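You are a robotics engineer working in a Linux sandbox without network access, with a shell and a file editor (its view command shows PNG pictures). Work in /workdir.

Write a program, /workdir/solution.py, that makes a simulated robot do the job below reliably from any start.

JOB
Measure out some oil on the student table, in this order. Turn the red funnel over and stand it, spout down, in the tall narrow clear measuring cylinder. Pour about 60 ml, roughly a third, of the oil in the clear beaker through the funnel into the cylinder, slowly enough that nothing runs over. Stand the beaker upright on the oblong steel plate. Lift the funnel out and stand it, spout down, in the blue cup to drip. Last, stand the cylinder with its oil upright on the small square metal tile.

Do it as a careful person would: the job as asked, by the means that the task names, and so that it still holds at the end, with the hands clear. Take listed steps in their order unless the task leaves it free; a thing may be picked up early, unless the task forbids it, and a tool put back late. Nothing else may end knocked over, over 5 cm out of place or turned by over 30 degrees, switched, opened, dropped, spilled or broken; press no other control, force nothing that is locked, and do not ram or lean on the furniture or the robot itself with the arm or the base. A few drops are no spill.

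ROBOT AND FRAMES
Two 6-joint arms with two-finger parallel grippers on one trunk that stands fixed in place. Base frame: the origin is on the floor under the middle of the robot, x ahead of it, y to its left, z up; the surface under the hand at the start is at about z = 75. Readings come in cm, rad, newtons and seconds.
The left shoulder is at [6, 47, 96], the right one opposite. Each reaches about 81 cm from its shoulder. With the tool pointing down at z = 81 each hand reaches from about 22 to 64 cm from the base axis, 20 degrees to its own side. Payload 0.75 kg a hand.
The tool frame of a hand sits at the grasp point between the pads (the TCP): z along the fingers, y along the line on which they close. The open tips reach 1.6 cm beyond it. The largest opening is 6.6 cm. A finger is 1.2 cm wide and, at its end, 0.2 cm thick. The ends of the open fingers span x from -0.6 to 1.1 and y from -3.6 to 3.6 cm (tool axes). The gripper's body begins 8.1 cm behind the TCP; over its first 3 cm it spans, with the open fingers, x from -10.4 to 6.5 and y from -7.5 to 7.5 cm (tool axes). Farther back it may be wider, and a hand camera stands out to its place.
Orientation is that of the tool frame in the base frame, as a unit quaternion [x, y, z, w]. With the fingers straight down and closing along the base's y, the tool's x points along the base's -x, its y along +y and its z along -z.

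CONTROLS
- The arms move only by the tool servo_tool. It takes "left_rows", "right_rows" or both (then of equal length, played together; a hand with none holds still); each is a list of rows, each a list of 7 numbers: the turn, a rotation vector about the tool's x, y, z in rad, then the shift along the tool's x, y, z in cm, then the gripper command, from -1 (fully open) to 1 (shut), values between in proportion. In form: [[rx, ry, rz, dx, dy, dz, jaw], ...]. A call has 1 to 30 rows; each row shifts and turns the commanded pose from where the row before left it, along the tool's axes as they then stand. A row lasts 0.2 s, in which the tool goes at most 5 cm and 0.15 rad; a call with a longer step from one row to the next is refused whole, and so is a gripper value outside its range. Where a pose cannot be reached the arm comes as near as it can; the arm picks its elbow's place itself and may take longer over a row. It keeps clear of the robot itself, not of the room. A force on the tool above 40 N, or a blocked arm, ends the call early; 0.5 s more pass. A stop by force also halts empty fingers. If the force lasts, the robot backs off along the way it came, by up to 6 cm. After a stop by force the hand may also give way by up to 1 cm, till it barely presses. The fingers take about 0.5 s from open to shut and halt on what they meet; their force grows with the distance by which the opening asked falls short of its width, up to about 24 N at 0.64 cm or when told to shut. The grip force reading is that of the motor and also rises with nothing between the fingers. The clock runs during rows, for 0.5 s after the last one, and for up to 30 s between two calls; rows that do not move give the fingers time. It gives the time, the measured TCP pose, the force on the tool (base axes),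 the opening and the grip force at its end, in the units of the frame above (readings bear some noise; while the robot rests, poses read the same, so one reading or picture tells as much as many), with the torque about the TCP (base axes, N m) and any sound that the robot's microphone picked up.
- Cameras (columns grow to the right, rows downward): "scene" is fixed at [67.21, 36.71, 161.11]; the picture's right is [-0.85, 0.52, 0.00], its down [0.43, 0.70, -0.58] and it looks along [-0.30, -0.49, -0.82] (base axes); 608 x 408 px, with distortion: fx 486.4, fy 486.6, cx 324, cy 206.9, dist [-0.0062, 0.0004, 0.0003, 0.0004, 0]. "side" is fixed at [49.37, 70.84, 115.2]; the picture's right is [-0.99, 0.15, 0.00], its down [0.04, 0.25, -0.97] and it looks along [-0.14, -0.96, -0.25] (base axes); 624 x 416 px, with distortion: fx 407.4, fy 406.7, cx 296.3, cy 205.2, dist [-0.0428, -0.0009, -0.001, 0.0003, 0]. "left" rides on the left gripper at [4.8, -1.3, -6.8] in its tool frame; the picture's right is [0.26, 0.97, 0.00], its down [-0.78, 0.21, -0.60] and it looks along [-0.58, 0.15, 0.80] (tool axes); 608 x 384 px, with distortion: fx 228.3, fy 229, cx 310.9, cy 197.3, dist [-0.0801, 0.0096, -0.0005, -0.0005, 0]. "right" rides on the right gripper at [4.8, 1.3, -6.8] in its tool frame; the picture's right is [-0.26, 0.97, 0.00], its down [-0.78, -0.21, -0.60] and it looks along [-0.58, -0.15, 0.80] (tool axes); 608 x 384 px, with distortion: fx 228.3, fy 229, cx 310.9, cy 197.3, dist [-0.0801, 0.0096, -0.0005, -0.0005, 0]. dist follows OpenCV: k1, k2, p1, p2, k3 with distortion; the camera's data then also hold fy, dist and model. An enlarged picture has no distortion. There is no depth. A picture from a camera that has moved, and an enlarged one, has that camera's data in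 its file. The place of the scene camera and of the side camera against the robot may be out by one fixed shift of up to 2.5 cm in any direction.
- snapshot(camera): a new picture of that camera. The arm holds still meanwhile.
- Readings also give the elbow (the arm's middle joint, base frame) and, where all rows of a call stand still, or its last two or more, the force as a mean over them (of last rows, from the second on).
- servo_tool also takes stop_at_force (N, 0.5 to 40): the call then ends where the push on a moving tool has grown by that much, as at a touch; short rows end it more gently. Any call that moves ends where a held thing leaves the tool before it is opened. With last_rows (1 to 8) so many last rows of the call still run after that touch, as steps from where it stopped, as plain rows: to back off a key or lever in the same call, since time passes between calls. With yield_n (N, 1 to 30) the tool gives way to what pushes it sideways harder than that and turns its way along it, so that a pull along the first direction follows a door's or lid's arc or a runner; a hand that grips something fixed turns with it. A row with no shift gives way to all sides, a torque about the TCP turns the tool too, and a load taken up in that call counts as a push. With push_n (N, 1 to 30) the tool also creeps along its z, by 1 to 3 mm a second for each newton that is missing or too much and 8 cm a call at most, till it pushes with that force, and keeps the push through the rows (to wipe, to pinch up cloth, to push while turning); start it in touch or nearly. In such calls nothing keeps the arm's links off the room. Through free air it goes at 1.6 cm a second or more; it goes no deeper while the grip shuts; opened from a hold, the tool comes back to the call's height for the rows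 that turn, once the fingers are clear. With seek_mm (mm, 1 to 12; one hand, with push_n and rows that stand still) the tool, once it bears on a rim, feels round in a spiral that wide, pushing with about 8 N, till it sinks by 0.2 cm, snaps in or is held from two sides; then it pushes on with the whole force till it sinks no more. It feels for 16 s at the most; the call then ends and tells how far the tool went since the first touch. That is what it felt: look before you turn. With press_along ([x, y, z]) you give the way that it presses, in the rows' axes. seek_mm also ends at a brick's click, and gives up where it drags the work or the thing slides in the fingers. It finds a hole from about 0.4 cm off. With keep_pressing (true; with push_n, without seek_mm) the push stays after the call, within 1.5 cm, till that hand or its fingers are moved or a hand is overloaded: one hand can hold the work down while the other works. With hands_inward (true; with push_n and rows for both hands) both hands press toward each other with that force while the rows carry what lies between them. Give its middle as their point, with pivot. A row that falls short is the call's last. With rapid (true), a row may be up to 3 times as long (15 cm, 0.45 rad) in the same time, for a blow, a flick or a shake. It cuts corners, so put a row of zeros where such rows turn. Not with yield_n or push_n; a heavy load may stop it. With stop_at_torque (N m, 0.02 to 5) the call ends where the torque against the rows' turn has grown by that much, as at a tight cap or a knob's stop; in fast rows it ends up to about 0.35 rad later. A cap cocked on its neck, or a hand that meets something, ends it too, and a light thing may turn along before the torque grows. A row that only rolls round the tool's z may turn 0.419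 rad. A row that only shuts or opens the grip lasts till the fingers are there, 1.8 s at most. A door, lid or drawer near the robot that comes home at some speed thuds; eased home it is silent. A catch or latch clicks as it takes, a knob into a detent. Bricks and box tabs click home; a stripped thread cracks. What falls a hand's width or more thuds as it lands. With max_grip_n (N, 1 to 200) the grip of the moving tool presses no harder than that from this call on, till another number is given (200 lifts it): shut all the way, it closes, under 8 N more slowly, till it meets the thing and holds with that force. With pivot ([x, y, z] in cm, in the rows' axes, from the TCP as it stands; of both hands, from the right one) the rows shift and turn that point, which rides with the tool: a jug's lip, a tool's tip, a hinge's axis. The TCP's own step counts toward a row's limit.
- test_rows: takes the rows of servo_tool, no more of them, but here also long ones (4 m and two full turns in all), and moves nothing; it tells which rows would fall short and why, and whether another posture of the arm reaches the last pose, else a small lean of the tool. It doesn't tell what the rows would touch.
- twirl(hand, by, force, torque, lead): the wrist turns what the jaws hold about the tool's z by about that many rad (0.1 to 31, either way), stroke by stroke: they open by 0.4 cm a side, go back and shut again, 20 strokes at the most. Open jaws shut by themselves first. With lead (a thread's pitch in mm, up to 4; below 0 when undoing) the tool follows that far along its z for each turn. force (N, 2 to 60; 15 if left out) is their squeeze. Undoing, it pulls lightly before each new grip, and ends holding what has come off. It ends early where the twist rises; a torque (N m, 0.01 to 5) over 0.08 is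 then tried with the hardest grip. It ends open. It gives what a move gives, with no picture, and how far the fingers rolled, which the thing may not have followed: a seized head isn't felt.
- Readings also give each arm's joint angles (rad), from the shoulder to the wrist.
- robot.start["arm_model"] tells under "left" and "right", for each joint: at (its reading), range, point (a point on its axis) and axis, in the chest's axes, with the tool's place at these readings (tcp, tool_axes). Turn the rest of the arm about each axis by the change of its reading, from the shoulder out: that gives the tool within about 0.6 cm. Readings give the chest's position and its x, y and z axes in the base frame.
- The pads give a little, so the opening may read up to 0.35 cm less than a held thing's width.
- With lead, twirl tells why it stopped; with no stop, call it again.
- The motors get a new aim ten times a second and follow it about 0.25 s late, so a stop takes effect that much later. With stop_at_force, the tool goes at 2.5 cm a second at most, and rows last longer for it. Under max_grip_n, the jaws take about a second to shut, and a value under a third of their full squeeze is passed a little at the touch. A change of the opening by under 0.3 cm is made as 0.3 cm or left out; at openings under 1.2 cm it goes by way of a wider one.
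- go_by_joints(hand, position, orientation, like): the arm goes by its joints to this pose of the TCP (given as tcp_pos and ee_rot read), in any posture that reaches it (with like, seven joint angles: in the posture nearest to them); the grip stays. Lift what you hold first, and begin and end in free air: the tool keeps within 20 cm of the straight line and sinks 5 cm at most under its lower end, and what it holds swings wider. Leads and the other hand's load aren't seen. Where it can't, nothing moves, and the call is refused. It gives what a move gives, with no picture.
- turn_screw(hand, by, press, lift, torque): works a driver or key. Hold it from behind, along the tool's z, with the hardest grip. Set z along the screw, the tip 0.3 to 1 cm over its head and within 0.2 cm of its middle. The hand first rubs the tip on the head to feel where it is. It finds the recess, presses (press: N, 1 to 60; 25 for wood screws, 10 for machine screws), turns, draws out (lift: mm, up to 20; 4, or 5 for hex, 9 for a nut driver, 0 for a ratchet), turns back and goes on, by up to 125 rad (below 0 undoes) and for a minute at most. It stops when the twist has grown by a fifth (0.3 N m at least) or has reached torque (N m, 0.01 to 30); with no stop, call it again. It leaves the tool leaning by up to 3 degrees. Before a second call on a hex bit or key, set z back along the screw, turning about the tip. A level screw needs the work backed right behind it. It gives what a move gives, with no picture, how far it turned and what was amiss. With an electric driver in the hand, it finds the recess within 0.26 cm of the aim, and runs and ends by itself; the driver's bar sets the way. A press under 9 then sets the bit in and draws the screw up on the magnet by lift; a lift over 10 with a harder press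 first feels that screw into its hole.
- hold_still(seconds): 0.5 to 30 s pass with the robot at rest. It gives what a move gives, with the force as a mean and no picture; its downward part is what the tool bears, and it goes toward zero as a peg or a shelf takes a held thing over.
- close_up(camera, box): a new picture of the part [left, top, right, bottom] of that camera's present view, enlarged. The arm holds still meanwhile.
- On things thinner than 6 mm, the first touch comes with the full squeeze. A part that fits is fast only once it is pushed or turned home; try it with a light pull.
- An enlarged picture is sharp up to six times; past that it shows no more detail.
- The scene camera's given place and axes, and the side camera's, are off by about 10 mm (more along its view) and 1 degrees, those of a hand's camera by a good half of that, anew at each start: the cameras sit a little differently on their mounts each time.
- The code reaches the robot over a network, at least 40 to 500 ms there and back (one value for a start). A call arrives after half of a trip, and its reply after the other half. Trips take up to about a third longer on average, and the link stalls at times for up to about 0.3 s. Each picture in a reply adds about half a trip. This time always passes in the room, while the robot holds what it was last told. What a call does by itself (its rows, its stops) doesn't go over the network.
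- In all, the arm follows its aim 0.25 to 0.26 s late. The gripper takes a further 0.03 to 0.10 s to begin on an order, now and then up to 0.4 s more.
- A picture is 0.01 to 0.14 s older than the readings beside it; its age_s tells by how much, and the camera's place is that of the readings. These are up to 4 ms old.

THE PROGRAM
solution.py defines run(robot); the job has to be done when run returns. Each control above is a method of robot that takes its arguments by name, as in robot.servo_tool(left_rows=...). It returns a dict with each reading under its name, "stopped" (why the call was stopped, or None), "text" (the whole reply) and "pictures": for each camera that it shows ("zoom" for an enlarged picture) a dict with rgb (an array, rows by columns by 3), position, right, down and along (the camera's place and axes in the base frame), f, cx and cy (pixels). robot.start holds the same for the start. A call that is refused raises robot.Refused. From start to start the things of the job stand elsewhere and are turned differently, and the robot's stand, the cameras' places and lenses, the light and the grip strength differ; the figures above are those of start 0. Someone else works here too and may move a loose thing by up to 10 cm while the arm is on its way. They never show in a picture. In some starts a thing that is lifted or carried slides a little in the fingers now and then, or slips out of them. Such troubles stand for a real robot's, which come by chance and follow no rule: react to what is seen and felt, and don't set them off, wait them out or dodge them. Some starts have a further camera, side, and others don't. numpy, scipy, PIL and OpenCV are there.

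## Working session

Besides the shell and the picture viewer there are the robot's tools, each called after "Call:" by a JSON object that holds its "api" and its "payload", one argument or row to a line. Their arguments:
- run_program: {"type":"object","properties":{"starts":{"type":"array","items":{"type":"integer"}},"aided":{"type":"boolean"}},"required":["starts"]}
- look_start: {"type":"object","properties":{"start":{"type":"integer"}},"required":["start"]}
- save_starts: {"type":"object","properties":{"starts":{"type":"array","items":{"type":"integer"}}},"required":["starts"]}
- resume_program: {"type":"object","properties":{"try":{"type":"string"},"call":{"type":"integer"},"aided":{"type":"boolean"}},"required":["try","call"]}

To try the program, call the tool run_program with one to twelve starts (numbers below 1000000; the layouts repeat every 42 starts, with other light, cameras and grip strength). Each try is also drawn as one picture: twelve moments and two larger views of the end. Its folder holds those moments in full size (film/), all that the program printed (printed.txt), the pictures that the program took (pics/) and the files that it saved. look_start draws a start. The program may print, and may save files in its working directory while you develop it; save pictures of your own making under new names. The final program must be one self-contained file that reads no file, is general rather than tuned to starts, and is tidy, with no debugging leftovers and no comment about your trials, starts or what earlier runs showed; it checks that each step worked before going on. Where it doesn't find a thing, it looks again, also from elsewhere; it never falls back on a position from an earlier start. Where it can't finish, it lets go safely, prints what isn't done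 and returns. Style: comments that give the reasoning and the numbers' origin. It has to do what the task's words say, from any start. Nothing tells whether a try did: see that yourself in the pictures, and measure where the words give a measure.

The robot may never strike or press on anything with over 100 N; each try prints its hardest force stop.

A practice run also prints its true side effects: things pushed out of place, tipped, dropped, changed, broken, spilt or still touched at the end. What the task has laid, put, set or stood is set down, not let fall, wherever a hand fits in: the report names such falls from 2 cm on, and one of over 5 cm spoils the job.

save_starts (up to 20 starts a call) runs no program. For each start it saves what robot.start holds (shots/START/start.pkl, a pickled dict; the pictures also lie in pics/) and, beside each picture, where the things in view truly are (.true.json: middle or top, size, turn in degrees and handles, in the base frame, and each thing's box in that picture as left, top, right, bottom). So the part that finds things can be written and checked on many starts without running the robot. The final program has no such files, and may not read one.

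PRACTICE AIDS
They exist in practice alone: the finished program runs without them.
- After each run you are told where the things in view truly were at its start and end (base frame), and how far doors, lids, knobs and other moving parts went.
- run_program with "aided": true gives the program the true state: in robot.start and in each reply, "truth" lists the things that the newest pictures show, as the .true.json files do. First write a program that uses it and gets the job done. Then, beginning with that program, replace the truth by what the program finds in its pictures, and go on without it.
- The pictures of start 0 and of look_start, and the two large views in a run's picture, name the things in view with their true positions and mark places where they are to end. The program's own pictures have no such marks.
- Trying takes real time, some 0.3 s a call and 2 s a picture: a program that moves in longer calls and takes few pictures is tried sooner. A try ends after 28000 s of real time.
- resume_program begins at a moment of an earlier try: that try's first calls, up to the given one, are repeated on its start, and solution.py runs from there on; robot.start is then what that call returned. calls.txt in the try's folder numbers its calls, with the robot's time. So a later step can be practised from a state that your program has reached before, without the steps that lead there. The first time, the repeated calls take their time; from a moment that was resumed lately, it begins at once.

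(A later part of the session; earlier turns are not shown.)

```bash
cd /workdir; cat src/p4_vision.py
```

```text
# ---------------------------------------------------------------------------
# Seeing: outlines are fitted to edges in the hand cameras' pictures
# ---------------------------------------------------------------------------

def camera_pose(picture):
    u, _, v = np.linalg.svd(np.column_stack([picture["right"], picture["down"], picture["along"]]))
    T = at(picture["position"])
    T[:3, :3] = u @ v
    return T


def sample(image, pixels):
    """Values of a picture at pixel positions (any shape, two numbers each), interpolated."""
    flat = pixels.reshape(-1, pixels.shape[-2], 2).astype(np.float32)
    values = cv2.remap(image, flat[..., 0], flat[..., 1], cv2.INTER_LINEAR, borderMode=cv2.BORDER_CONSTANT)
    return values.reshape(pixels.shape[:-1] + image.shape[2:])


def shades(rgb, weight):
    """Colours as their lightness and, with this weight, two hues that a shadow leaves alone."""
    light = rgb.mean(-1, keepdims=True)
    return np.concatenate([light, rgb @ np.float32([[1, 0.5], [0, -1], [-1, 0.5]]) * (130 * weight / (light + 20))], -1)


def rung(value, ratio):
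    """The nearest power of ratio, so that filtered pictures can be used again."""
    return ratio ** round(np.log(value) / np.log(ratio))


class View:
    """A picture from a hand's camera, with the readings that belong to it."""

    # Change of tint per pixel, as a share of the local brightness, that counts as a clear edge;
    # the grain of the wood and of the cameras stays under a third of it.
    CLEAR_EDGE = 0.045

    def __init__(self, hand, picture, q, openings, mount):
        self.hand, self.q, self.openings = hand, q, openings
        # The arm may have crept a little since its joints were read; the picture's own pose tells.
        self.creep = invert(forward(hand, q[hand])) @ camera_pose(picture) @ invert(mount)
        self.focal = np.array([picture["f"], picture.get("fy", picture["f"])])
        self.centre = np.array([picture["cx"], picture["cy"]])
        self.distortion = picture.get("dist", np.zeros(5))
        self.rgb = np.asarray(picture["rgb"], np.float32)
        self.brightness = cv2.GaussianBlur(self.rgb.mean(2), (0, 0), 4) + 30
        black = cv2.GaussianBlur(self.rgb.max(2), (0, 0), 1) < 42
        self.clear = 1 - cv2.dilate(black.astype(np.float32), np.ones((3, 3)))

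    def project(self, points):
        """Pixels of points given in the camera's frame."""
        xy = points[..., :2] / np.maximum(points[..., 2:], 0.1)
        x, y = xy[..., 0], xy[..., 1]
        r2 = np.minimum(x * x + y * y, 4.0)
        k1, k2, p1, p2, k3 = self.distortion
        gain = 1 + r2 * (k1 + r2 * (k2 + r2 * k3))
        return np.stack([x * gain + 2 * p1 * x * y + p2 * (r2 + 2 * x * x),
                         y * gain + 2 * p2 * x * y + p1 * (r2 + 2 * y * y)], -1) * self.focal + self.centre

    def inside(self, pixels):
        return np.all((pixels > 3) & (pixels < np.array(self.rgb.shape[1::-1]) - 4), -1)

    def trace(self, T, points, directions):
        """Pixels and inward normals of an outline whose thing has the pose T in the camera's frame."""
        pixels = self.project(apply(T, points))
        along = unit(self.project(apply(T, points + 0.01 * directions)) - pixels)
        return pixels, np.stack([-along[..., 1], along[..., 0]], -1)

    def gradient(self, tint, scale):
        """Slope of a tint over the picture, for edges that many pixels wide, in units of a clear edge."""
        name, rgb = TINTS[tint], cv2.GaussianBlur(self.rgb, (0, 0), 0.9 * scale)
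        if name in MIXES:
            value, clear = rgb @ np.float32(MIXES[name]), self.CLEAR_EDGE * self.brightness
        else:
            # Glass halves the distance to its colour, so an edge is judged by that distance.
            colour, weight = HAZES[name]
            distance = length(shades(rgb, weight) - shades(np.float32(colour), weight))
            value, clear = -distance, 2 * self.CLEAR_EDGE * (distance + 40)
        return np.dstack([cv2.Sobel(value, -1, *way) * (scale / 8 / clear) for way in ((1, 0), (0, 1))])

    @functools.lru_cache(maxsize=20)
    def edge_field(self, tint, blur):
        """Edge directions, weak and strong edges counted alike, spread over blur pixels."""
        slope = self.gradient(tint, 1.0)
        # Each edge is scaled by its own peak, so a strong one gets no wider than a weak one.
        field = slope / np.maximum(cv2.dilate(length(slope), np.ones((7, 7))), 1)[..., None]
        if tint != TINT["black"]:
            field = field * self.clear[..., None]
        return cv2.GaussianBlur(field, (0, 0), blur) * np.float32(np.hypot(1, blur / 1.4))

    def support(self, pixels, normals, tints, blur):
        """For each outline point, about 1 where an edge of its tint runs the right way through it."""
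        total = np.zeros(pixels.shape[:-1], np.float32)
        tints = tints.reshape(-1, tints.shape[-1])[0]
        for tint in np.unique(tints):
            of = tints == tint
            field = self.edge_field(tint, rung(blur, 1.5))
            total[..., of] = np.sum(sample(field, pixels[..., of, :]) * normals[..., of, :], -1)
        return total

    def nearest_edges(self, pixels, normals, tints, reach, scale):
        """Offsets along the normals to the best edge within reach, and whether there is one, in units of scale pixels."""
        steps, normals = np.arange(-reach - 1, reach + 1.01, 0.5), scale * normals
        lines = pixels[:, None] + steps[:, None] * normals[:, None]
        aside = np.stack([normals[:, 1], -normals[:, 0]], -1)[:, None]
        slope = np.zeros(lines.shape)
        for tint in np.unique(tints):
            of = tints == tint
            gradient = self.gradient(tint, rung(scale, 1.4))
            slope[of] = np.mean([sample(gradient, (lines + k * aside)[of]) for k in (-1.5, 0, 1.5)], 0)
        across = np.sum(slope * normals[:, None], -1) / scale
        before, here, after = across[:, :-2], across[:, 1:-1], across[:, 2:]
        # An edge is a peak of the slope that runs within 35 degrees of the outline.
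        peak = (here >= before) & (here > after) & (here > 0.35) & (here > 0.82 * length(slope[:, 1:-1]))
        merit = peak * np.sqrt(np.abs(here)) * np.exp(-0.5 * (steps[1:-1] / reach) ** 2)
        best = np.arange(len(pixels)), merit.argmax(1)
        bend = np.minimum(before[best] - 2 * here[best] + after[best], -1e-9)
        return steps[1:-1][best[1]] + np.clip(0.25 * (before[best] - after[best]) / bend, -0.5, 0.5), peak[best]


class Fit:
    """The pose of one thing in one picture, from a guess T (camera frame) with the covariance spread."""

    def __init__(self, view, name, fill, T, spread, in_sight):
        self.view, self.name, self.fill, self.guess, self.in_sight = view, name, fill, T, in_sight
        self.change, self.spread = np.zeros(6), spread
        self.seen = self.matched = 0
        self.share = 0.0  # of the outline, the part in sight
        if self.place():
            self.search(spread)
            self.refine(spread)

    @property
    def quality(self):
        """Of the outline in sight, the part that lies on edges."""
        return self.matched / (self.seen + 4)

    @property
    def good(self):
        """On the thing the quality is about 0.8; on bare wood or another thing it stays under 0.5."""
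        return self.share > 0.25 and self.quality > 0.5

    def place(self):
        """Lays the outline at the present estimate; False if too little of it is in sight."""
        T = self.guess @ to_pose(self.change)
        points, directions, tints, shown = outline(self.name, invert(T)[:3, 3], self.fill)
        pixels, normals = self.view.trace(T, points, directions)
        seen, shown = self.in_sight(T, points, shown)
        seen &= self.view.inside(pixels)
        self.seen, self.share = int(seen.sum()), seen.sum() / max(shown.sum(), 1)
        points, self.pixels, self.normals, self.tints = points[seen], pixels[seen], normals[seen], tints[seen]
        if self.seen < 12:
            return False
        nudged = self.guess @ to_pose(self.change + 1e-4 * np.eye(6))
        self.motion = np.moveaxis(self.view.project(apply(nudged, points)) - self.pixels, 0, -1) / 1e-4
        self.across = np.einsum("ni,nij->nj", self.normals, self.motion)
        # The shapes are true to about 0.7 mm; seen from near that is more than a pixel.
        self.tolerance = max(1.0, 0.07 * self.view.focal[0] / np.median(apply(T, points)[:, 2]))
        if self.name in GLASSES:  # their edges are soft and double
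            self.tolerance *= 1.4
        return True

    def search(self, prior):
        """Tries poses all over the guess's spread on blurred edges, narrowing down round by round."""
        draws = np.random.default_rng(0).standard_normal((1500, 6))
        draws[0] = 0
        spread, stiffness = prior, np.linalg.inv(prior)
        for _ in range(4):
            scatter = np.sqrt(np.mean(np.sum(self.across @ spread * self.across, 1)))
            if scatter < self.tolerance:
                return
            blur = max(1.0, scatter / 6)
            steps = 1.3 * draws @ np.linalg.cholesky(spread).T
            pixels = self.pixels + np.einsum("nij,kj->kni", self.motion, steps)
            changes = self.change + steps
            score = self.view.support(pixels, self.normals, self.tints, blur).clip(-0.3, 1).mean(1)
            self.change = changes[np.argmax(score - 0.008 * np.sum(changes @ stiffness * changes, 1))]
            spread = np.linalg.inv(np.linalg.inv(spread) + self.across.T @ self.across / (self.seen * blur ** 2))
            if not self.place():
                return

    def refine(self, prior):
        """Draws the outline onto the nearest edges by robust least squares."""
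        stiffness = np.linalg.inv(prior)
        for reach in (4.0, 3.0, 2.0, 2.0):
            if not self.place():
                self.matched = 0
                return
            offsets, found = self.view.nearest_edges(self.pixels, self.normals, self.tints, reach, self.tolerance)
            offsets = offsets * self.tolerance
            step = np.zeros(6)
            for _ in range(3):
                misses = (offsets - self.across @ step) / self.tolerance
                # Neighbouring points share their errors, so six of them count as one of half a tolerance.
                weights = found / (1 + (3 * misses / reach) ** 2) / (6 * (0.5 * self.tolerance) ** 2)
                self.spread = np.linalg.inv(stiffness + self.across.T * weights @ self.across)
                step = self.spread @ (self.across.T @ (weights * offsets) - stiffness @ self.change)
            self.change = self.change + step
        self.hits = found & (np.abs(offsets - self.across @ step) < 1.3 * self.tolerance)
        self.matched = int(self.hits.sum())


class World:
    """What is known of the arms' errors and of where the things are, as one Kalman filter.

    The hands truly lie up to 6 degrees from where they are read.  Steady offsets of the joints and
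    of the arm's foot explain that to about 2 mm; the rest ("slack") changes with the posture.  Every
    outline that is fitted improves these together with the camera mounts and the things' poses.
    """

    SLACK = np.array([0.002, 0.003, 0.003, 0.005, 0.005, 0.005])
    DOUBT = {"joints": [0.012, 0.012, 0.015, 0.045, 0.045, 0.045], "slack": SLACK, "foot": [0.5, 0.5, 0.4],
             "mount": [0.4, 0.4, 0.7, 0.008, 0.008, 0.008]}

    # Doubt about a thing known to stand upright on a level top, per cm of doubt about its place.
    STANDING = np.array([1.0, 1.0, 0.03, 0.003, 0.003, 0.15])
    TAB_ANGLES = np.radians(np.arange(0, 360, 7.5))

    def __init__(self, mounts):
        self.mounts = mounts
        self.index, doubts = {}, []
        for key, doubt in [((hand, part), doubt) for hand in HANDS for part, doubt in self.DOUBT.items()] \
                + [(name, np.ones(6)) for name in THINGS]:
            self.index[key] = np.arange(len(doubts), len(doubts) + len(doubt))
            doubts.extend(doubt)
        self.x, self.P = np.zeros(len(doubts)), np.diag(np.square(doubts))
        self.q = {}        # the joint readings that the slack belongs to
        self.anchor = {}   # each thing's pose in the base frame or its holder's, which x then changes
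        self.holder = {}
        self.fill = {"beaker": 6.0, "cylinder": 0.0}  # the height of the oil
        self.tab_votes = np.zeros(len(self.TAB_ANGLES))

    # -- poses for a state x (or a stack of states) --

    def offsets(self, hand, x=None):
        x = self.x if x is None else x
        return x[..., self.index[hand, "joints"]] + x[..., self.index[hand, "slack"]]

    def foot(self, hand):
        return self.x[self.index[hand, "foot"]]

    def tool(self, hand, x=None, view=None):
        x = self.x if x is None else x
        q = (self.q if view is None else view.q)[hand]
        T = at(x[..., self.index[hand, "foot"]]) @ forward(hand, q + self.offsets(hand, x))
        return T @ view.creep if view is not None and view.hand == hand else T

    def camera(self, view, x=None):
        x = self.x if x is None else x
        return self.tool(view.hand, x, view) @ self.mounts[view.hand] @ to_pose(x[..., self.index[view.hand, "mount"]])

    def pose(self, name, x=None, view=None):
        x = self.x if x is None else x
        if name == "fingers":
            return self.tool(view.hand, x, view)
        T = self.anchor[name] @ to_pose(x[..., self.index[name]])
        return self.tool(self.holder[name], x, view) @ T if name in self.holder else T

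    def place(self, name):
        return self.pose(name)[:3, 3]

    def linearise(self, pose_of):
        """A pose that depends on the state, and how it changes with it (in its own frame)."""
        T = pose_of(self.x)
        return T, to_six(invert(T) @ pose_of(self.x + 1e-5 * np.eye(len(self.x)))).T / 1e-5

    # -- changes --

    def arm_at(self, hand, q):
        """Takes new readings; the farther the arm has gone, the less of its slack is still known."""
        keep = np.exp(-np.abs(q - self.q.get(hand, q)).max() / 0.5)
        i = self.index[hand, "slack"]
        self.x[i] *= keep
        self.P[i] *= keep
        self.P[:, i] *= keep
        self.P[i, i] += (1 - keep ** 2) * self.SLACK ** 2
        self.q[hand] = q

    def put(self, name, T, doubt):
        """Starts a thing afresh at the pose T."""
        i = self.index[name]
        self.anchor[name], self.x[i], self.P[i], self.P[:, i] = T, 0, 0, 0
        self.holder.pop(name, None)
        self.loosen(name, doubt)

    def loosen(self, name, doubt):
        i = self.index[name]
        self.P[i, i] += np.square(doubt)

    def hand_over(self, name, hand):
        """From now on the thing moves with that hand, or with none."""
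        def pose_of(x):
            return self.pose(name, x) if hand is None else invert(self.tool(hand, x)) @ self.pose(name, x)
        i, F = self.index[name], np.eye(len(self.x))
        self.anchor[name], F[i] = self.linearise(pose_of)
        self.x[i], self.P = 0, F @ self.P @ F.T
        self.holder.pop(name, None)
        if hand is not None:
            self.holder[name] = hand

    # -- pictures --

    def sight_test(self, view, name, own_gap=-0.1):
        """A function that tells which outline points of the thing nothing hides in this view."""
        camera, other = self.camera(view), OTHER[view.hand]
        to_tool = invert(self.tool(view.hand, view=view)) @ camera
        arm = arm_spheres(other, view.q[other] + self.offsets(other), view.openings[other])
        arm = moved_spheres(invert(camera) @ at(self.foot(other)), arm + [0, 0, 0, 0.2])
        solids = [(n, invert(self.pose(n, view=view)) @ camera) for n in PROFILE
                  if n in self.anchor and n not in (name, "cylinder")]

        def in_sight(T, points, shown):
            if name == "fingers":
                return shown.copy(), shown
            points = apply(T, points)
            far, rays = length(points)[:, None], unit(points)

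            def along(distances, frame):
                return apply(frame, rays[:, None] * distances[..., None])

            if name == "funnel":  # where red lies before or behind red there is no edge
                shown = shown & (distance_to(name, along(far + np.linspace(-12, 12, 49), invert(T))).min(1) > own_gap)
            seen = shown & ~behind_spheres(points, np.zeros(3), arm)
            for solid, frame in solids:
                middle = rays @ apply(invert(frame), 5 * UP[None])[0]
                distances = np.minimum(middle[:, None] + np.linspace(-8, 8, 25), far)
                seen &= distance_to(solid, along(distances, frame)).min(1) > 0.1
            return seen & ~behind_fingers(to_tool[:3, 3], apply(to_tool, points), view.openings[view.hand]), shown
        return in_sight

    def fit(self, view, name, doubt=0.0):
        """Fits the thing in this view, allowing for that much more doubt about its pose than the filter has."""
        T, H = self.linearise(lambda x: invert(self.camera(view, x)) @ self.pose(name, x, view))
        spread = H @ self.P @ H.T + np.diag(np.square(doubt + np.zeros(6)) + 1e-8)
        fill = view.openings[view.hand] if name == "fingers" else self.fill.get(name, 0.0)
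        fit = Fit(view, name, fill, T, spread, self.sight_test(view, name))
        fit.H, fit.prior, fit.doubt = H, spread, doubt
        return fit

    def accept(self, fit):
        if np.any(fit.doubt):
            self.loosen(fit.name, fit.doubt)
        # The fit's spread is the prior's narrowed by the picture, and its change answers to both.
        told = np.linalg.inv(fit.spread) - np.linalg.inv(fit.prior)
        gain = self.P @ fit.H.T @ np.linalg.inv(np.eye(6) + told @ fit.H @ self.P @ fit.H.T)
        self.x = self.x + gain @ np.linalg.solve(fit.spread, fit.change)
        self.P = self.P - gain @ told @ fit.H @ self.P
        self.P = (self.P + self.P.T) / 2

    def support(self, views, name, poses, blur, density):
        """For each of many poses of a thing, the mean support for its outline over the views that show it."""
        total, weights = 0.0, 0.0
        for view in views:
            T = invert(self.camera(view)) @ poses
            points, directions, tints, shown = outline(name, invert(T)[:, :3, 3], self.fill.get(name, 0.0), density)
            pixels, normals = view.trace(T, points, directions)
            weight = shown * sample(view.clear, pixels) / shown.sum(1, keepdims=True)
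            total += np.sum(view.support(pixels, normals, tints, blur).clip(-0.3, 1) * weight, 1)
            weights += weight.sum(1)
        return total / (weights + 0.2 + 0.1 * len(views))

    def candidates(self, views, name, fallen=False):
        """The likeliest resting poses of a thing, with their support, best first; fallen: the funnel on its side."""
        places = shift(*np.mgrid[20:82:1.0, -42:46:1.0].reshape(2, -1), TABLE)  # all that the arms can reach
        free = np.ones(len(places), bool)
        for other in set(self.anchor) - set(self.holder) - {name}:
            distance = distance_to(other, apply(invert(self.pose(other)), places[:, :3, 3]))
            if (other in SLAB) == (name in SLAB):
                free &= distance > 2
            elif other in SLAB:
                places[distance < 0.1, 2, 3] += SLAB[other][2]
        # On its side the funnel rests on its rim and its tip, with its axis 22.5 degrees off level.
        rest = shift(z=5.29) @ turn(Y, np.radians(112.5)) if fallen else np.eye(4)
        yaws = np.arange(0, 360, 15) if fallen else {"plate": np.arange(0, 180, 12), "tile": np.arange(0, 90, 15)}.get(name, [0])
        places, turns = places[free], turn(Z, np.radians(yaws))
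        support = np.array([in_parts(lambda poses: self.support(views, name, poses, 2.2, 0.35), places @ T @ rest, 1000)
                            for T in turns])
        poses, support = places @ turns[support.argmax(0)], support.max(0)
        steps = np.arange(-0.75, 0.8, 0.25)
        nudges = np.array([shift(dx, dy) @ turn(Z, yaw) @ rest for dx in steps for dy in steps
                           for yaw in (steps / 6 if len(yaws) > 1 else [0.0])])
        found = []
        for _ in range(4):
            best = poses[support.argmax()]
            support[length(poses[:, :3, 3] - best[:3, 3]) < 3] = -1
            fine = self.support(views, name, best @ nudges, 1.0, 1.0)
            found.append((fine.max(), best @ nudges[fine.argmax()]))
        return sorted(found, key=lambda candidate: -candidate[0])

    def gauge_beaker(self, views):
        """Finds how high the oil stands in the beaker, to a few millimetres."""
        def support(fill):
            self.fill["beaker"] = fill
            return self.support(views, "beaker", self.pose("beaker")[None], 1.0, 1.0)[0]
        self.fill["beaker"] = max(np.arange(4.5, 7.8, 0.25), key=support)

    def vote_on_tab(self, view):
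        """Notes where around the funnel's mouth there is red beyond the rim, and where there is none."""
        T = invert(self.camera(view)) @ self.pose("funnel", view=view)
        if abs(unit(invert(T)[:3, 3])[2]) < 0.3:  # seen edge on, the tab is too thin to show
            return
        points = ring(TAB_MIDDLE + 0.2, 0.1, self.TAB_ANGLES)[0]
        pixels = view.project(apply(T, points))
        seen = self.sight_test(view, "funnel", 0.4)(T, points, view.inside(pixels))[0]
        colours = sample(view.rgb, pixels[None])[0]
        self.tab_votes += seen * np.where(colours[:, 0] > 1.9 * colours[:, 1] + 8, 1, -1)

    def tab_places(self):
        """The angles about the funnel's axis at which its tab may be."""
        best = self.tab_votes.max()
        return self.TAB_ANGLES[self.tab_votes >= (0.5 * best if best > 0 else best)]


def oil_level(before, view, T, known):
    """The height of the oil in the cylinder, from what has changed since the picture before, when it was known.

    T is the cylinder's pose in the camera's frame.  Seen from above, a level splits the cylinder's
    picture into the oil's side, the oil's top and unchanged glass; the best split is the level.
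    """
    eye = invert(T)[:3, 3]
    heights, angles = np.arange(FLOOR, 14.0, 0.05)[:, None], bearing(eye) + np.linspace(-1.1, 1.1, 31)
    front = ring(radius("cylinder", heights) - WALL, heights, angles)[0]
    rays = front - eye
    # A ray that enters the round wall leaves it again after a chord, at this height.
    back = heights - 2 * rays[..., 2] * np.sum(front[..., :2] * rays[..., :2], -1) / np.sum(rays[..., :2] ** 2, -1)
    pixels = view.project(apply(T, front))
    change = np.log(cv2.GaussianBlur(view.rgb + 20, (0, 0), 2) / cv2.GaussianBlur(before.rgb + 20, (0, 0), 2))
    change -= np.median(change[::4, ::4], (0, 1))  # the exposure differs from picture to picture
    # Grain and moving shadows change a colour's logarithm by under 0.1, oil by 0.35 and more.
    change = np.minimum(length(sample(change, pixels)), 0.35) - 0.1
    seen = view.inside(pixels) & ((back > known) | (known <= FLOOR))

    def score(level):
        parts = seen & (heights < level), seen & (heights >= level) & (back < level)
        return sum(max(change[part].sum(), 0) ** 2 / (part.sum() + 30) for part in parts)
    level = max(LEVELS[LEVELS >= known], key=score, default=known)
    return level if score(level) > 2 else known
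```

```bash
cd /workdir; cat src/p5_plan.py
```

```text
# ---------------------------------------------------------------------------
# Planning.  Joint angles here are the true ones: readings plus the offsets found.
# ---------------------------------------------------------------------------

HEADINGS = turn(Z, np.radians(np.arange(0, 360, 12)))
# The arms stand on a platform whose front edge and top are at about this x and z.
PLATFORM = (18.0, 83.5)
# Under this bend the wrist is near its singular posture, where small tool moves swing it round.
LEAST_BEND = 0.28
# How much a joint's travel counts in the length of a way.
JOINT_WEIGHT = np.array([1.0, 1.0, 0.8, 0.4, 0.5, 0.25])


class Grips:
    """The ways to hold a round thing from one side: tool poses in its frame, and how much each is disliked.

    opening is that of the fingers as they come, widths what they may read once shut, and level the
    last part of their way in, which is level instead of along the fingers.
    """

    def __init__(self, poses, penalties, opening, widths, level=0.0):
        self.poses, self.penalties = np.array(poses), np.array(penalties)
        self.opening, self.widths, self.level = opening, widths, level

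    def backed(self, T, distance):
        """The tool pose that far out of the grip T."""
        level = min(distance, self.level)
        return at(-level * unit(T[..., :3, 2] * [1, 1, 0])) @ T @ shift(z=level - distance)


def side_grips(heights, dips, best_dip, short=0.0, **sizes):
    """Grips from the side with the fingers sloping down."""
    pairs = list(itertools.product(heights, dips))
    return Grips([shift(z=height) @ aim(0.0, dip) @ shift(z=-short) for height, dip in pairs],
                 [2 * abs(dip - best_dip) for _, dip in pairs], **sizes)


def rim_grips(slants, **sizes):
    """Grips that pinch the funnel's wall just inside the rim, one finger in and one out."""
    # Pinched there, the wall lies 30.5 degrees off the axis.  A slant in its plane gives more reach.
    wall = shift(5.47, 0, 0.6) @ turn(Y, -np.radians(30.5)) @ turn(Z, np.pi / 2)
    pairs = list(itertools.product(slants, (0, np.pi)))
    return Grips([wall @ turn(Y, slant) @ shift(z=0.4) @ turn(Z, flip) for slant, flip in pairs],
                 [4 * slant ** 2 for slant, _ in pairs], **sizes)


BY_SPOUT = side_grips([10.0], [0.25, 0.4, 0.55, 0.7, 0.85], 0.45, 0.5, opening=4.0, widths=(0.7, 2.4))
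BY_RIM = rim_grips([-0.95, -0.7, -0.35, 0.0, 0.35, 0.7, 0.95], opening=2.6, widths=(0.1, 1.2))
# The beaker's top is as wide as the open hand and would wedge in it, so it is held near its foot.
BY_FOOT = side_grips([2.7], [0.5, 0.6, 0.7, 0.8], 0.5, opening=FULL_OPENING, widths=(5.6, 6.55), level=3.0)
BY_WAIST = side_grips([9.0, 12.0], [0.15, 0.3, 0.45, 0.6, 0.75], 0.4, opening=FULL_OPENING, widths=(4.0, 5.5))


def surface_spheres(name):
    """Points (as spheres of no size) over the outside of a round thing, about 2 cm apart."""
    top = PROFILE[name][-1, 0]
    rings = [ring(radius(name, z), z, np.linspace(0, 2 * np.pi, 4 + int(2 * radius(name, z)), endpoint=False))[0]
             for z in np.linspace(0, top, 2 + int(top / 3))]
    return np.pad(np.vstack(rings), ((0, 0), (0, 1)))


def raised(T, height):
    return shift(z=height) @ T


def travel(a, b):
    return length((a - b) * JOINT_WEIGHT)


class Planner:
    """Judges postures of one arm among the things as they are now known, and finds ways between them."""

    def __init__(self, world, hand, readings, openings, rng):
        self.world, self.hand, self.rng = world, hand, rng
        self.foot = world.foot(hand)
        self.opening = openings[hand]
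        self.start = readings + world.offsets(hand)
        self.things = {name: world.pose(name) for name in world.anchor if world.holder.get(name) != hand}
        self.load = None
        for name, holder in world.holder.items():
            if holder == hand:
                self.load = name, invert(world.tool(hand)) @ world.pose(name)
        other = OTHER[hand]
        self.other_arm = arm_spheres(other, world.q[other] + world.offsets(other), openings[other])
        self.other_arm[:, :3] += world.foot(other)

    def joints(self, T, bend):
        return inverse(self.hand, at(-self.foot) @ T, bend)

    def tool(self, q):
        return at(self.foot) @ forward(self.hand, q)

    def spheres(self, q, opening):
        spheres = arm_spheres(self.hand, q, opening)
        spheres[..., :3] += self.foot
        return spheres

    def gap_to_things(self, spheres, names):
        gap = np.full(spheres.shape[:-2], 99.0)
        for name in names:
            points = apply(invert(self.things[name]), spheres[..., :3])
            distance = distance_to(name, points)
            if name == "funnel":
                tabs = ring(TAB_MIDDLE, 0.0, self.world.tab_places()[::2])[0]
                distance = np.minimum(distance, length(points[..., None, :] - tabs).min(-1) - 0.8)
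            gap = np.minimum(gap, (distance - spheres[..., 3]).min(-1))
        return gap

    def gap(self, q, opening=None, load=None, target=None, support=(), arms=True):
        """The least distance from arm and load to anything else, for a stack of postures.

        The fingers may touch the target, and the load may touch its supports.
        """
        spheres = self.spheres(q, self.opening if opening is None else opening)
        others = [name for name in self.things if name != target and (load is None or name != load[0])]
        gap = self.gap_to_things(spheres, others)
        if target in self.things:
            gap = np.minimum(gap, self.gap_to_things(spheres[..., 10:, :], [target]) + 1.0)
        if load is not None:
            carried = moved_spheres(self.tool(q) @ load[1], surface_spheres(load[0]))
            gap = np.minimum(gap, self.gap_to_things(carried, [name for name in others if name not in support]))
            if not support:
                gap = np.minimum(gap, carried[..., 2].min(-1) - TABLE)
            spheres = np.concatenate([carried + [0, 0, 1.5 * bool(support), 0], spheres], -2)
        moving = spheres[..., :-4, :]  # the upper arm is always over the platform
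        x, z, r = moving[..., 0], moving[..., 2], moving[..., 3]
        platform = np.hypot(np.maximum(x - PLATFORM[0], 0), np.maximum(z - PLATFORM[1], 0))
        gap = np.minimum(gap, (np.minimum(z - TABLE, platform) - r).min(-1))
        if arms:
            gap = np.minimum(gap, gap_between(spheres, self.other_arm) - 1.0)
        return gap

    def rate(self, poses, **options):
        """Rates short runs of tool poses (..., steps, 4, 4) for both wrist bends; the options are those of gap.

        Gives merits (2, ...), minus infinity for what cannot be done, and joint angles (2, ..., steps, 6).
        """
        q = np.array([self.joints(poses, bend) for bend in (1, -1)])
        room = np.minimum(joint_room(q), np.nan_to_num(np.abs(q[..., 4])) - LEAST_BEND).min(-1)
        smooth = np.nan_to_num(np.abs(np.diff(q, axis=-2))).max((-1, -2)) < 1.2
        good = (room > 0) & smooth
        merit = np.full(room.shape, -np.inf)
        if good.any():
            gap = in_parts(lambda runs: self.gap(runs, arms=False, **options).min(-1), q[good])
            # Room to spare counts up to 4 cm and 0.25 rad; a rolled-over forearm is less stiff and sure.
            merit[good] = np.where(gap > 0.4, 3 * np.log(np.clip(gap, 0.4, 4) / 4), -np.inf) \
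                + 8 * np.minimum(room[good] - 0.25, 0) - 0.3 * np.abs(q[good][..., 3]).max(-1)
        return merit, q

    def line(self, T):
        """Joint angles that take the tool straight to T."""
        begin = self.tool(self.start)
        step = to_six(invert(begin) @ T)
        count = 2 + int(max(length(step[:3]) / 0.7, length(step[3:]) / 0.04))
        return self.along(begin @ to_pose(np.linspace(0, 1, count)[1:, None] * step))

    def along(self, poses):
        path = self.joints(poses, np.sign(self.start[4]))
        # Corrections may use up a little of the room that the plan left.
        if joint_room(path).min() < -0.05 or np.abs(np.diff(np.vstack([self.start, path]), axis=0)).max() > 0.5:
            raise Trouble(f"the {self.hand} arm cannot go straight there")
        return path

    def vias(self, ends, count=700):
        """Postures to go by between two others: behind and above each end, and at random around and above both."""
        tools, rng = self.tool(ends), self.rng
        exits = np.array([raised(T @ shift(z=-back), up) for T in tools for back in (0, 4, 9) for up in (0.1, 4, 9, 16, 24)])
        share = np.clip(rng.uniform(-0.2, 1.2, count), 0, 1)
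        end = share.round().astype(int)
        swing = wrap(np.diff(bearing(tools[:, :3, 1])))
        poses = turn(Z, (share - end) * swing + rng.normal(0, 0.3, count)) @ tools[end]
        places = tools[0, :3, 3] + share[:, None] * (tools[1, :3, 3] - tools[0, :3, 3]) + rng.uniform(0, 24, (count, 1)) * UP
        poses[:, :3, 3] = places + rng.normal(0, 1, (count, 3)) * rng.uniform(0, 10, (count, 1))
        blends = ends[0] + share[:, None] * (ends[1] - ends[0]) + rng.normal(0, 0.25, (count, 6)) - [0, 0.3, 0, 0, 0, 0]
        vias = np.vstack([self.joints(exits, np.repeat(np.sign(ends[:, 4]), len(exits) // 2)),
                          rng.permutation(np.vstack([self.joints(poses, 1), self.joints(poses, -1), blends]))])
        return vias[joint_room(vias) > 0]

    def way(self, goal, lean=None):
        """A free way to the posture goal, straight in the joints between via postures.

        With lean, the load's axis leans by that angle at the most beyond what it does at the ends.
        """
        ends = np.array([self.start, goal])
        places, end_gaps = self.tool(ends)[:, :3, 3], self.gap(ends, load=self.load)

        def leaning(q):
            return np.arccos((self.tool(q) @ self.load[1])[..., 2, 2].clip(-1, 1))

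        def upright(q):
            return np.ones(q.shape[:-1], bool) if lean is None else leaning(q) < lean + leaning(ends).max()

        def free(q):
            # 3 cm from everything, except close to the two ends, which may be nearer than that.
            away = length(self.tool(q)[:, None, :3, 3] - places)
            return upright(q) & (self.gap(q, load=self.load) > np.minimum((end_gaps - 0.3 + 0.15 * away).min(1), 3.0))

        def clear_between(a, b):
            return free(np.linspace(a, b, 3 + int(travel(a, b) / 0.025))).all()

        if clear_between(*ends):
            return self.past_singularity(ends)
        vias = self.vias(ends)
        nodes = np.vstack([ends, vias[in_parts(free, vias)][:220]])
        # Long legs cost more than their length, since they are the ones that turn out blocked.
        costs = (travel(nodes[:, None], nodes) + 0.1) ** 1.3
        costs[~in_parts(upright, (nodes[:, None] + nodes) / 2)] = np.inf
        checked = set()
        for _ in range(1500):
            distances, before = dijkstra(costs, indices=1, return_predecessors=True)
            if np.isinf(distances[0]):
                break
            chain = [0]
            while chain[-1] != 1:
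                chain.append(before[chain[-1]])
            for a, b in zip(chain, chain[1:]):
                if (a, b) not in checked and not clear_between(nodes[a], nodes[b]):
                    costs[a, b] = costs[b, a] = np.inf
                    break
                checked.add((a, b))
            else:
                return self.past_singularity(nodes[chain])
        raise Trouble(f"no free way for the {self.hand} arm")

    @staticmethod
    def past_singularity(corners):
        """Fills in a way; where the wrist is straight the forearm's roll waits, so the robot cannot mistake it."""
        path = np.vstack([np.linspace(a, b, 60)[1:] for a, b in zip(corners, corners[1:])])
        steps = np.diff(np.vstack([corners[0], path]), axis=0)
        owed = 0.0
        for q, step in zip(path[:-1], steps):
            paid = -step[3] if abs(q[4]) < 0.12 else np.clip(owed, -0.03, 0.03)
            owed -= paid
            q[3] -= owed
            q[5] += owed  # the hand's own roll stands in for it meanwhile
        return np.clip(path, JOINT_LOW - 0.08, JOINT_HIGH + 0.08)

    def lookouts(self, points, busy, dips):
        """Postures from which this hand's camera sees the points past the other arm, and their merits.

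        busy holds spheres for the other arm's coming postures; dips bounds how steeply to look down.
        """
        mount = self.world.mounts[self.hand]
        # The part of the picture that the fingers leave free lies 12 to 24 degrees off the tool's axis.
        heading, dip, distance, off = np.array(list(itertools.product(
            np.radians(np.arange(0, 360, 15)), np.linspace(*dips, 3), (26, 34, 44, 56), (0.21, 0.42)))).T
        eyes = points.mean(0) - distance[:, None] * aim(heading, dip)[:, :3, 2]
        poses = at(eyes) @ aim(heading, dip + off) @ at(-mount[:3, 3])
        q = np.vstack([self.joints(poses, 1), self.joints(poses, -1)])
        q = q[(joint_room(q) > 0) & (np.abs(q[:, 4]) > 0.15) & (np.abs(q[:, 3]) < 2.0)]
        solids = [name for name in PROFILE if name in self.things
                  and distance_to(name, apply(invert(self.things[name]), points)).min() > 0.1]

        def merits(q):
            tools, spheres = self.tool(q), self.spheres(q, FULL_OPENING)
            eyes, local = (tools @ mount)[:, :3, 3], apply(invert(tools), points)
            image = apply(invert(mount), local)
            # The picture spans slopes of about 1.3 to each side and 0.85 up and down.
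            seen = np.all(np.abs(image[..., :2]) < [1.1, 0.72] * image[..., 2:], -1)
            seen &= ~behind_fingers(mount[:3, 3], local, FULL_OPENING - 0.6) & ~behind_spheres(points, eyes, busy)
            sight = points[:, None] + unit(eyes[:, None] - points)[:, :, None] * np.arange(2.0, 26.0, 1.5)[:, None]
            for name in solids:
                seen &= distance_to(name, apply(invert(self.things[name]), sight)).min(2) > 0.3
            apart, lowest = gap_between(spheres, busy), (spheres[..., 2] - spheres[..., 3])[:, :-4].min(1)
            merit = (14 * seen.mean(1) - 0.06 * length(eyes - points.mean(0)) - 0.5 * travel(q, self.start)
                     + 0.3 * np.minimum(apart, 14) + 0.3 * np.minimum(lowest, 96))  # over even the tallest thing
            # The hand also keeps away from the trunk.
            return np.where((apart > 5) & (self.gap(q, FULL_OPENING) > 4) & (tools[:, 0, 3] > PLATFORM[0]), merit, -np.inf)
        return q, in_parts(merits, q)
```

```bash
cd /workdir; cat src/p6_job.py
```

```text
# ---------------------------------------------------------------------------
# Moving and looking with both arms
# ---------------------------------------------------------------------------

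# Hand poses high over the table (x, y toward the hand's side, z, heading, dip) that together show all of it.
OVERLOOKS = [(27, 12, 112, -0.1, 1.25), (48, 27, 110, -1.25, 1.1), (33, 28, 111, -0.7, 0.95)]
# The plainest things are fitted first: they fix the camera's pose for the faint ones.
PLAINEST_FIRST = ("cup", "funnel", "plate", "tile", "cylinder", "beaker")
# Doubts about a thing's pose that are tried in turn: as it was, nudged, and slid far in the fingers.
LOOSE = np.array([1.0, 1.0, 1.0, 0.16, 0.16, 0.0])
HELD_DOUBTS = (0.12 * LOOSE, 0.5 * LOOSE, 1.5 * LOOSE)
STANDING_DOUBTS = (0.06 * World.STANDING, 0.6 * World.STANDING)


def overlook(hand, x, y, z, heading, dip):
    return inverse(hand, shift(x, SIDE[hand] * y, z) @ aim(SIDE[hand] * heading, dip), 1)


class Workplace:
    """The two arms, and what their cameras have shown of the table."""

    def __init__(self, robot):
        self.robot = robot
        self.arms = {hand: Arm(robot, hand) for hand in HANDS}
        self.world = World({hand: invert(forward(hand, arm.q)) @ camera_pose(robot.start["pictures"][hand])
                            for hand, arm in self.arms.items()})
        self.lost = set(THINGS)   # things that have to be looked for
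        self.rechecked = set()    # things that were missed in passing, and then found where they had been
        self.rng = np.random.default_rng(0)
        self.whim = 0.0           # chance added to merits, so that a second try differs from the first
        self.sync()

    # -- moving --

    def sync(self):
        for hand, arm in self.arms.items():
            self.world.arm_at(hand, arm.q)

    def openings(self):
        return {hand: arm.opening for hand, arm in self.arms.items()}

    def free_hands(self):
        return [hand for hand in HANDS if hand not in self.world.holder.values()]

    def planner(self, hand):
        self.sync()
        return Planner(self.world, hand, self.arms[hand].goal, self.openings(), self.rng)

    def ranked(self, merits):
        """The indices of the choices that can be done at all, best first."""
        merits = merits + self.whim * self.rng.standard_normal(merits.shape)
        order = np.argsort(-merits, axis=None)[:np.isfinite(merits).sum()][:300]
        return list(zip(*np.unravel_index(order, merits.shape)))

    def follow(self, hand, path, pace, settle=None):
        self.arms[hand].follow(path - self.world.offsets(hand), pace)
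        if settle:
            self.arms[hand].settle(settle)
        self.sync()

    def go(self, hand, q, pace=1.0, lean=None):
        self.follow(hand, self.planner(hand).way(q, lean), pace)

    def go_near(self, hand, q, name, pace=1.0, lean=None):
        """Goes to a posture near a thing; the other hand sees that it is still there before the last 15 cm."""
        planner = self.planner(hand)
        path = planner.way(q, lean)
        places = planner.tool(path)[:, :3, 3]
        far = np.flatnonzero(length(places - places[-1]) > 15)
        if len(far) and far[-1] > 5:
            self.follow(hand, path[:far[-1]], pace)
            path = path[far[-1]:]
        self.confirm([OTHER[hand]], name)
        self.follow(hand, path, pace)

    def glide(self, hand, T, pace=0.3, settle=None):
        self.follow(hand, self.planner(hand).line(T), pace, settle)

    def grip(self, hand, opening, rows=3):
        self.arms[hand].grip(opening, rows)
        self.sync()

    def tool(self, hand):
        """The true pose that the tool is being held at."""
        planner = self.planner(hand)
        return planner.tool(planner.start)

    def in_hand(self, name):
        return invert(self.world.tool(self.world.holder[name])) @ self.world.pose(name)

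    def marks(self, name, T=None):
        """A few points on a thing that a watching hand should see."""
        T = self.world.pose(name) if T is None else T
        if name in SLAB:
            return apply(T, np.array(list(itertools.product((-1, 1), (-1, 1), (1,)))) * SLAB[name])
        return apply(T, np.vstack([ring(r, z, np.arange(4) * np.pi / 2)[0] for z, r in PROFILE[name][[0, -1]]]))

    def watch(self, hand, points, postures=(), dips=(0.5, 0.9), unlike=()):
        """Brings this hand to where it sees the points while the other goes through these postures.

        unlike holds places that it has looked from already.
        """
        worker, planner = self.planner(OTHER[hand]), self.planner(hand)
        busy = worker.spheres(np.array([worker.start, *postures]), worker.opening).reshape(-1, 4)
        q, merits = planner.lookouts(points, busy, dips)
        for place in unlike:
            merits -= np.maximum(25 - length(planner.tool(q)[:, :3, 3] - place), 0) / 3
        for posture in [q[index] for index in self.ranked(merits)[:3]] + [overlook(hand, *OVERLOOKS[-1])]:
            try:
                path = planner.way(posture)
            except Trouble:
                continue
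            return self.follow(hand, path, 1.0)
        raise Trouble(f"the {hand} hand finds no place to watch from")

    # -- looking --

    def view(self, hand, picture=None):
        if picture is None:
            picture = self.robot.snapshot(camera=hand)["pictures"][hand]
        return View(hand, picture, dict(self.world.q), self.openings(), self.world.mounts[hand])

    def sight(self, view, name):
        """Fits a thing in a view with the least doubt that explains the picture, and learns from it if it is good."""
        world, best = self.world, None
        doubts = HELD_DOUBTS if name in world.holder else STANDING_DOUBTS
        if name == "funnel" and name not in world.holder and world.pose(name)[2, 2] < 0.9:
            doubts = HELD_DOUBTS[:2]  # anywhere but on its mouth it may rock
        for doubt in doubts:
            fit = world.fit(view, name, doubt)
            if best is None or fit.matched > best.matched + 4 and fit.quality > best.quality + 0.08:
                best = fit
            if best.share < 0.25 or best.quality > 0.8:
                break
        if best.good:
            world.accept(best)
            if name == "funnel":
                world.vote_on_tab(view)
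        return best

    def look(self, *hands):
        """Takes a picture with each hand and updates what it shows; gives the things found and those clearly missing."""
        found, missing = set(), set()
        for hand in hands:
            view = self.view(hand)
            for name in sorted(PLAINEST_FIRST, key=self.world.holder.__contains__):
                if name not in self.lost:
                    fit = self.sight(view, name)
                    if fit.good:
                        found.add(name)
                    elif fit.share > 0.6 and fit.quality < 0.35:
                        missing.add(name)
        return found, missing - found

    def confirm(self, hands, *names):
        """Looks with these hands, and ends the present plan unless the named things are seen and no other is gone."""
        places = {name: self.world.place(name) for name in names}
        found, missing = self.look(*hands)
        if set(names) - found and len(hands) == 1:
            found |= self.look(OTHER[hands[0]])[0]
        gone = (set(names) - found | missing - found - self.rechecked) - set(self.world.holder)
        self.lost |= gone
        if gone:
            raise Trouble(f"the {' and the '.join(sorted(gone))} is not seen in its place")
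        for name in set(names) - set(self.world.holder):
            if length(self.world.place(name) - places[name]) > 2:
                raise Trouble(f"the {name} has been moved")

    def track(self, views, names, least=0.55):
        """Fits these things in pictures taken before, where they are clearly seen."""
        for view in views:
            for hand in HANDS:
                self.world.arm_at(hand, view.q[hand])
            for name in names:
                fit = self.world.fit(view, name)
                if fit.good and fit.quality > least:
                    self.world.accept(fit)
                    if name == "funnel":
                        self.world.vote_on_tab(view)
        self.sync()

    def seat(self, support):
        """The pose of a thing that stands on the middle of a slab, or of the funnel in a vessel."""
        T = at(self.world.place(support))
        return raised(T, SLAB[support][2]) if support in SLAB else raised(T, FUNNEL_REST[support]) @ turn(Y, np.pi)

    def locate(self, views, name):
        """Looks for a thing all over the table in these pictures."""
        world = self.world
        last = world.pose(name) if name in world.anchor else None
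        world.anchor.pop(name, None)
        known = [] if last is None else [last]
        if name == "funnel":
            known += [self.seat(vessel) for vessel in FUNNEL_REST if vessel in world.anchor]
        options = [(world.support(views, name, T[None], 1.0, 1.0)[0], T) for T in known] + world.candidates(views, name)
        if name == "funnel":
            options += world.candidates(views, name, fallen=True)

        def start_at(T):
            world.put(name, T, 0.5 * (LOOSE + 0.01 if name == "funnel" else World.STANDING))

        def merit(option):
            start_at(option[1])
            fits = [fit for fit in (world.fit(view, name) for view in views) if fit.share > 0.3]
            return option[0] + sum(fit.matched for fit in fits) / (sum(fit.seen for fit in fits) + 30)
        merits = [merit(option) if option[0] > 0.1 else 0.0 for option in options]
        # Support and matched share add up to over 1 on the thing itself, and stay under 0.8 on anything else.
        if max(merits) < 0.85:
            world.anchor.pop(name, None)
            if last is not None:
                start_at(last)
            return
        start_at(options[np.argmax(merits)][1])
        if name == "funnel":
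            world.tab_votes[:] = 0
        if name == "beaker" and last is None:
            world.gauge_beaker(views)
        self.track(views, [name])
        self.lost.discard(name)
        if last is not None and length(world.place(name) - last[:3, 3]) < 1.5:
            self.rechecked.add(name)

    def survey(self):
        """Finds the six things and the arms' errors from pictures taken high over the table."""
        world = self.world
        views = [self.view(hand, self.robot.start["pictures"][hand]) for hand in HANDS]
        for hand, arm in self.arms.items():
            for number, pose in enumerate(OVERLOOKS):
                if number == 0:
                    arm.jump(overlook(hand, *pose))
                else:
                    arm.follow(overlook(hand, *pose)[None])
                self.sync()
                views.append(self.view(hand))
        self.track(views[:2], ["fingers"])
        # The funnel and the cup are plain to see in single pictures, and then tie the pictures together.
        for name in ("funnel", "cup"):
            found = [world.candidates([view], name)[0] for view in views]
            places = np.array([T[:3, 3] for _, T in found])
            agreeing = (length(places[:, None] - places) < 8) * np.array([max(support, 0.01) for support, _ in found]) ** 3
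            weights = agreeing[agreeing.sum(1).argmax()]
            world.put(name, at(weights @ places / weights.sum()), World.STANDING * [4, 4, 1, 1, 1, 0.01])
        self.track(views + views, ["funnel", "cup"], 0.7)
        for name in PLAINEST_FIRST:
            if name in world.anchor and world.support(views, name, world.pose(name)[None], 1.0, 1.0)[0] > 0.4:
                self.lost.discard(name)
            else:
                self.locate(views, name)

    def look_around(self):
        """Looks for the lost things from several new places, around where they last were."""
        world, views = self.world, []
        centres = [world.place(name) * [1, 1, 0] if name in world.anchor else [48, 4, 0] for name in self.lost]
        points = np.vstack([ring(10.0, TABLE + 4, np.arange(6) * np.pi / 3)[0] + centre for centre in centres])
        for hand in self.free_hands():
            places = []
            for _ in range(4 // len(self.free_hands())):
                self.watch(hand, points, dips=(0.65, 1.0), unlike=places)
                places.append(self.tool(hand)[:3, 3])
                views.append(self.view(hand))
        self.track(views, [name for name in PLAINEST_FIRST if name not in self.lost and name not in world.holder])
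        for name in ("cup", "plate", "tile", "cylinder", "funnel", "beaker"):
            if name in self.lost:
                self.locate(views, name)
        if self.lost:
            raise Trouble(f"the {' and the '.join(sorted(self.lost))} cannot be found")
```

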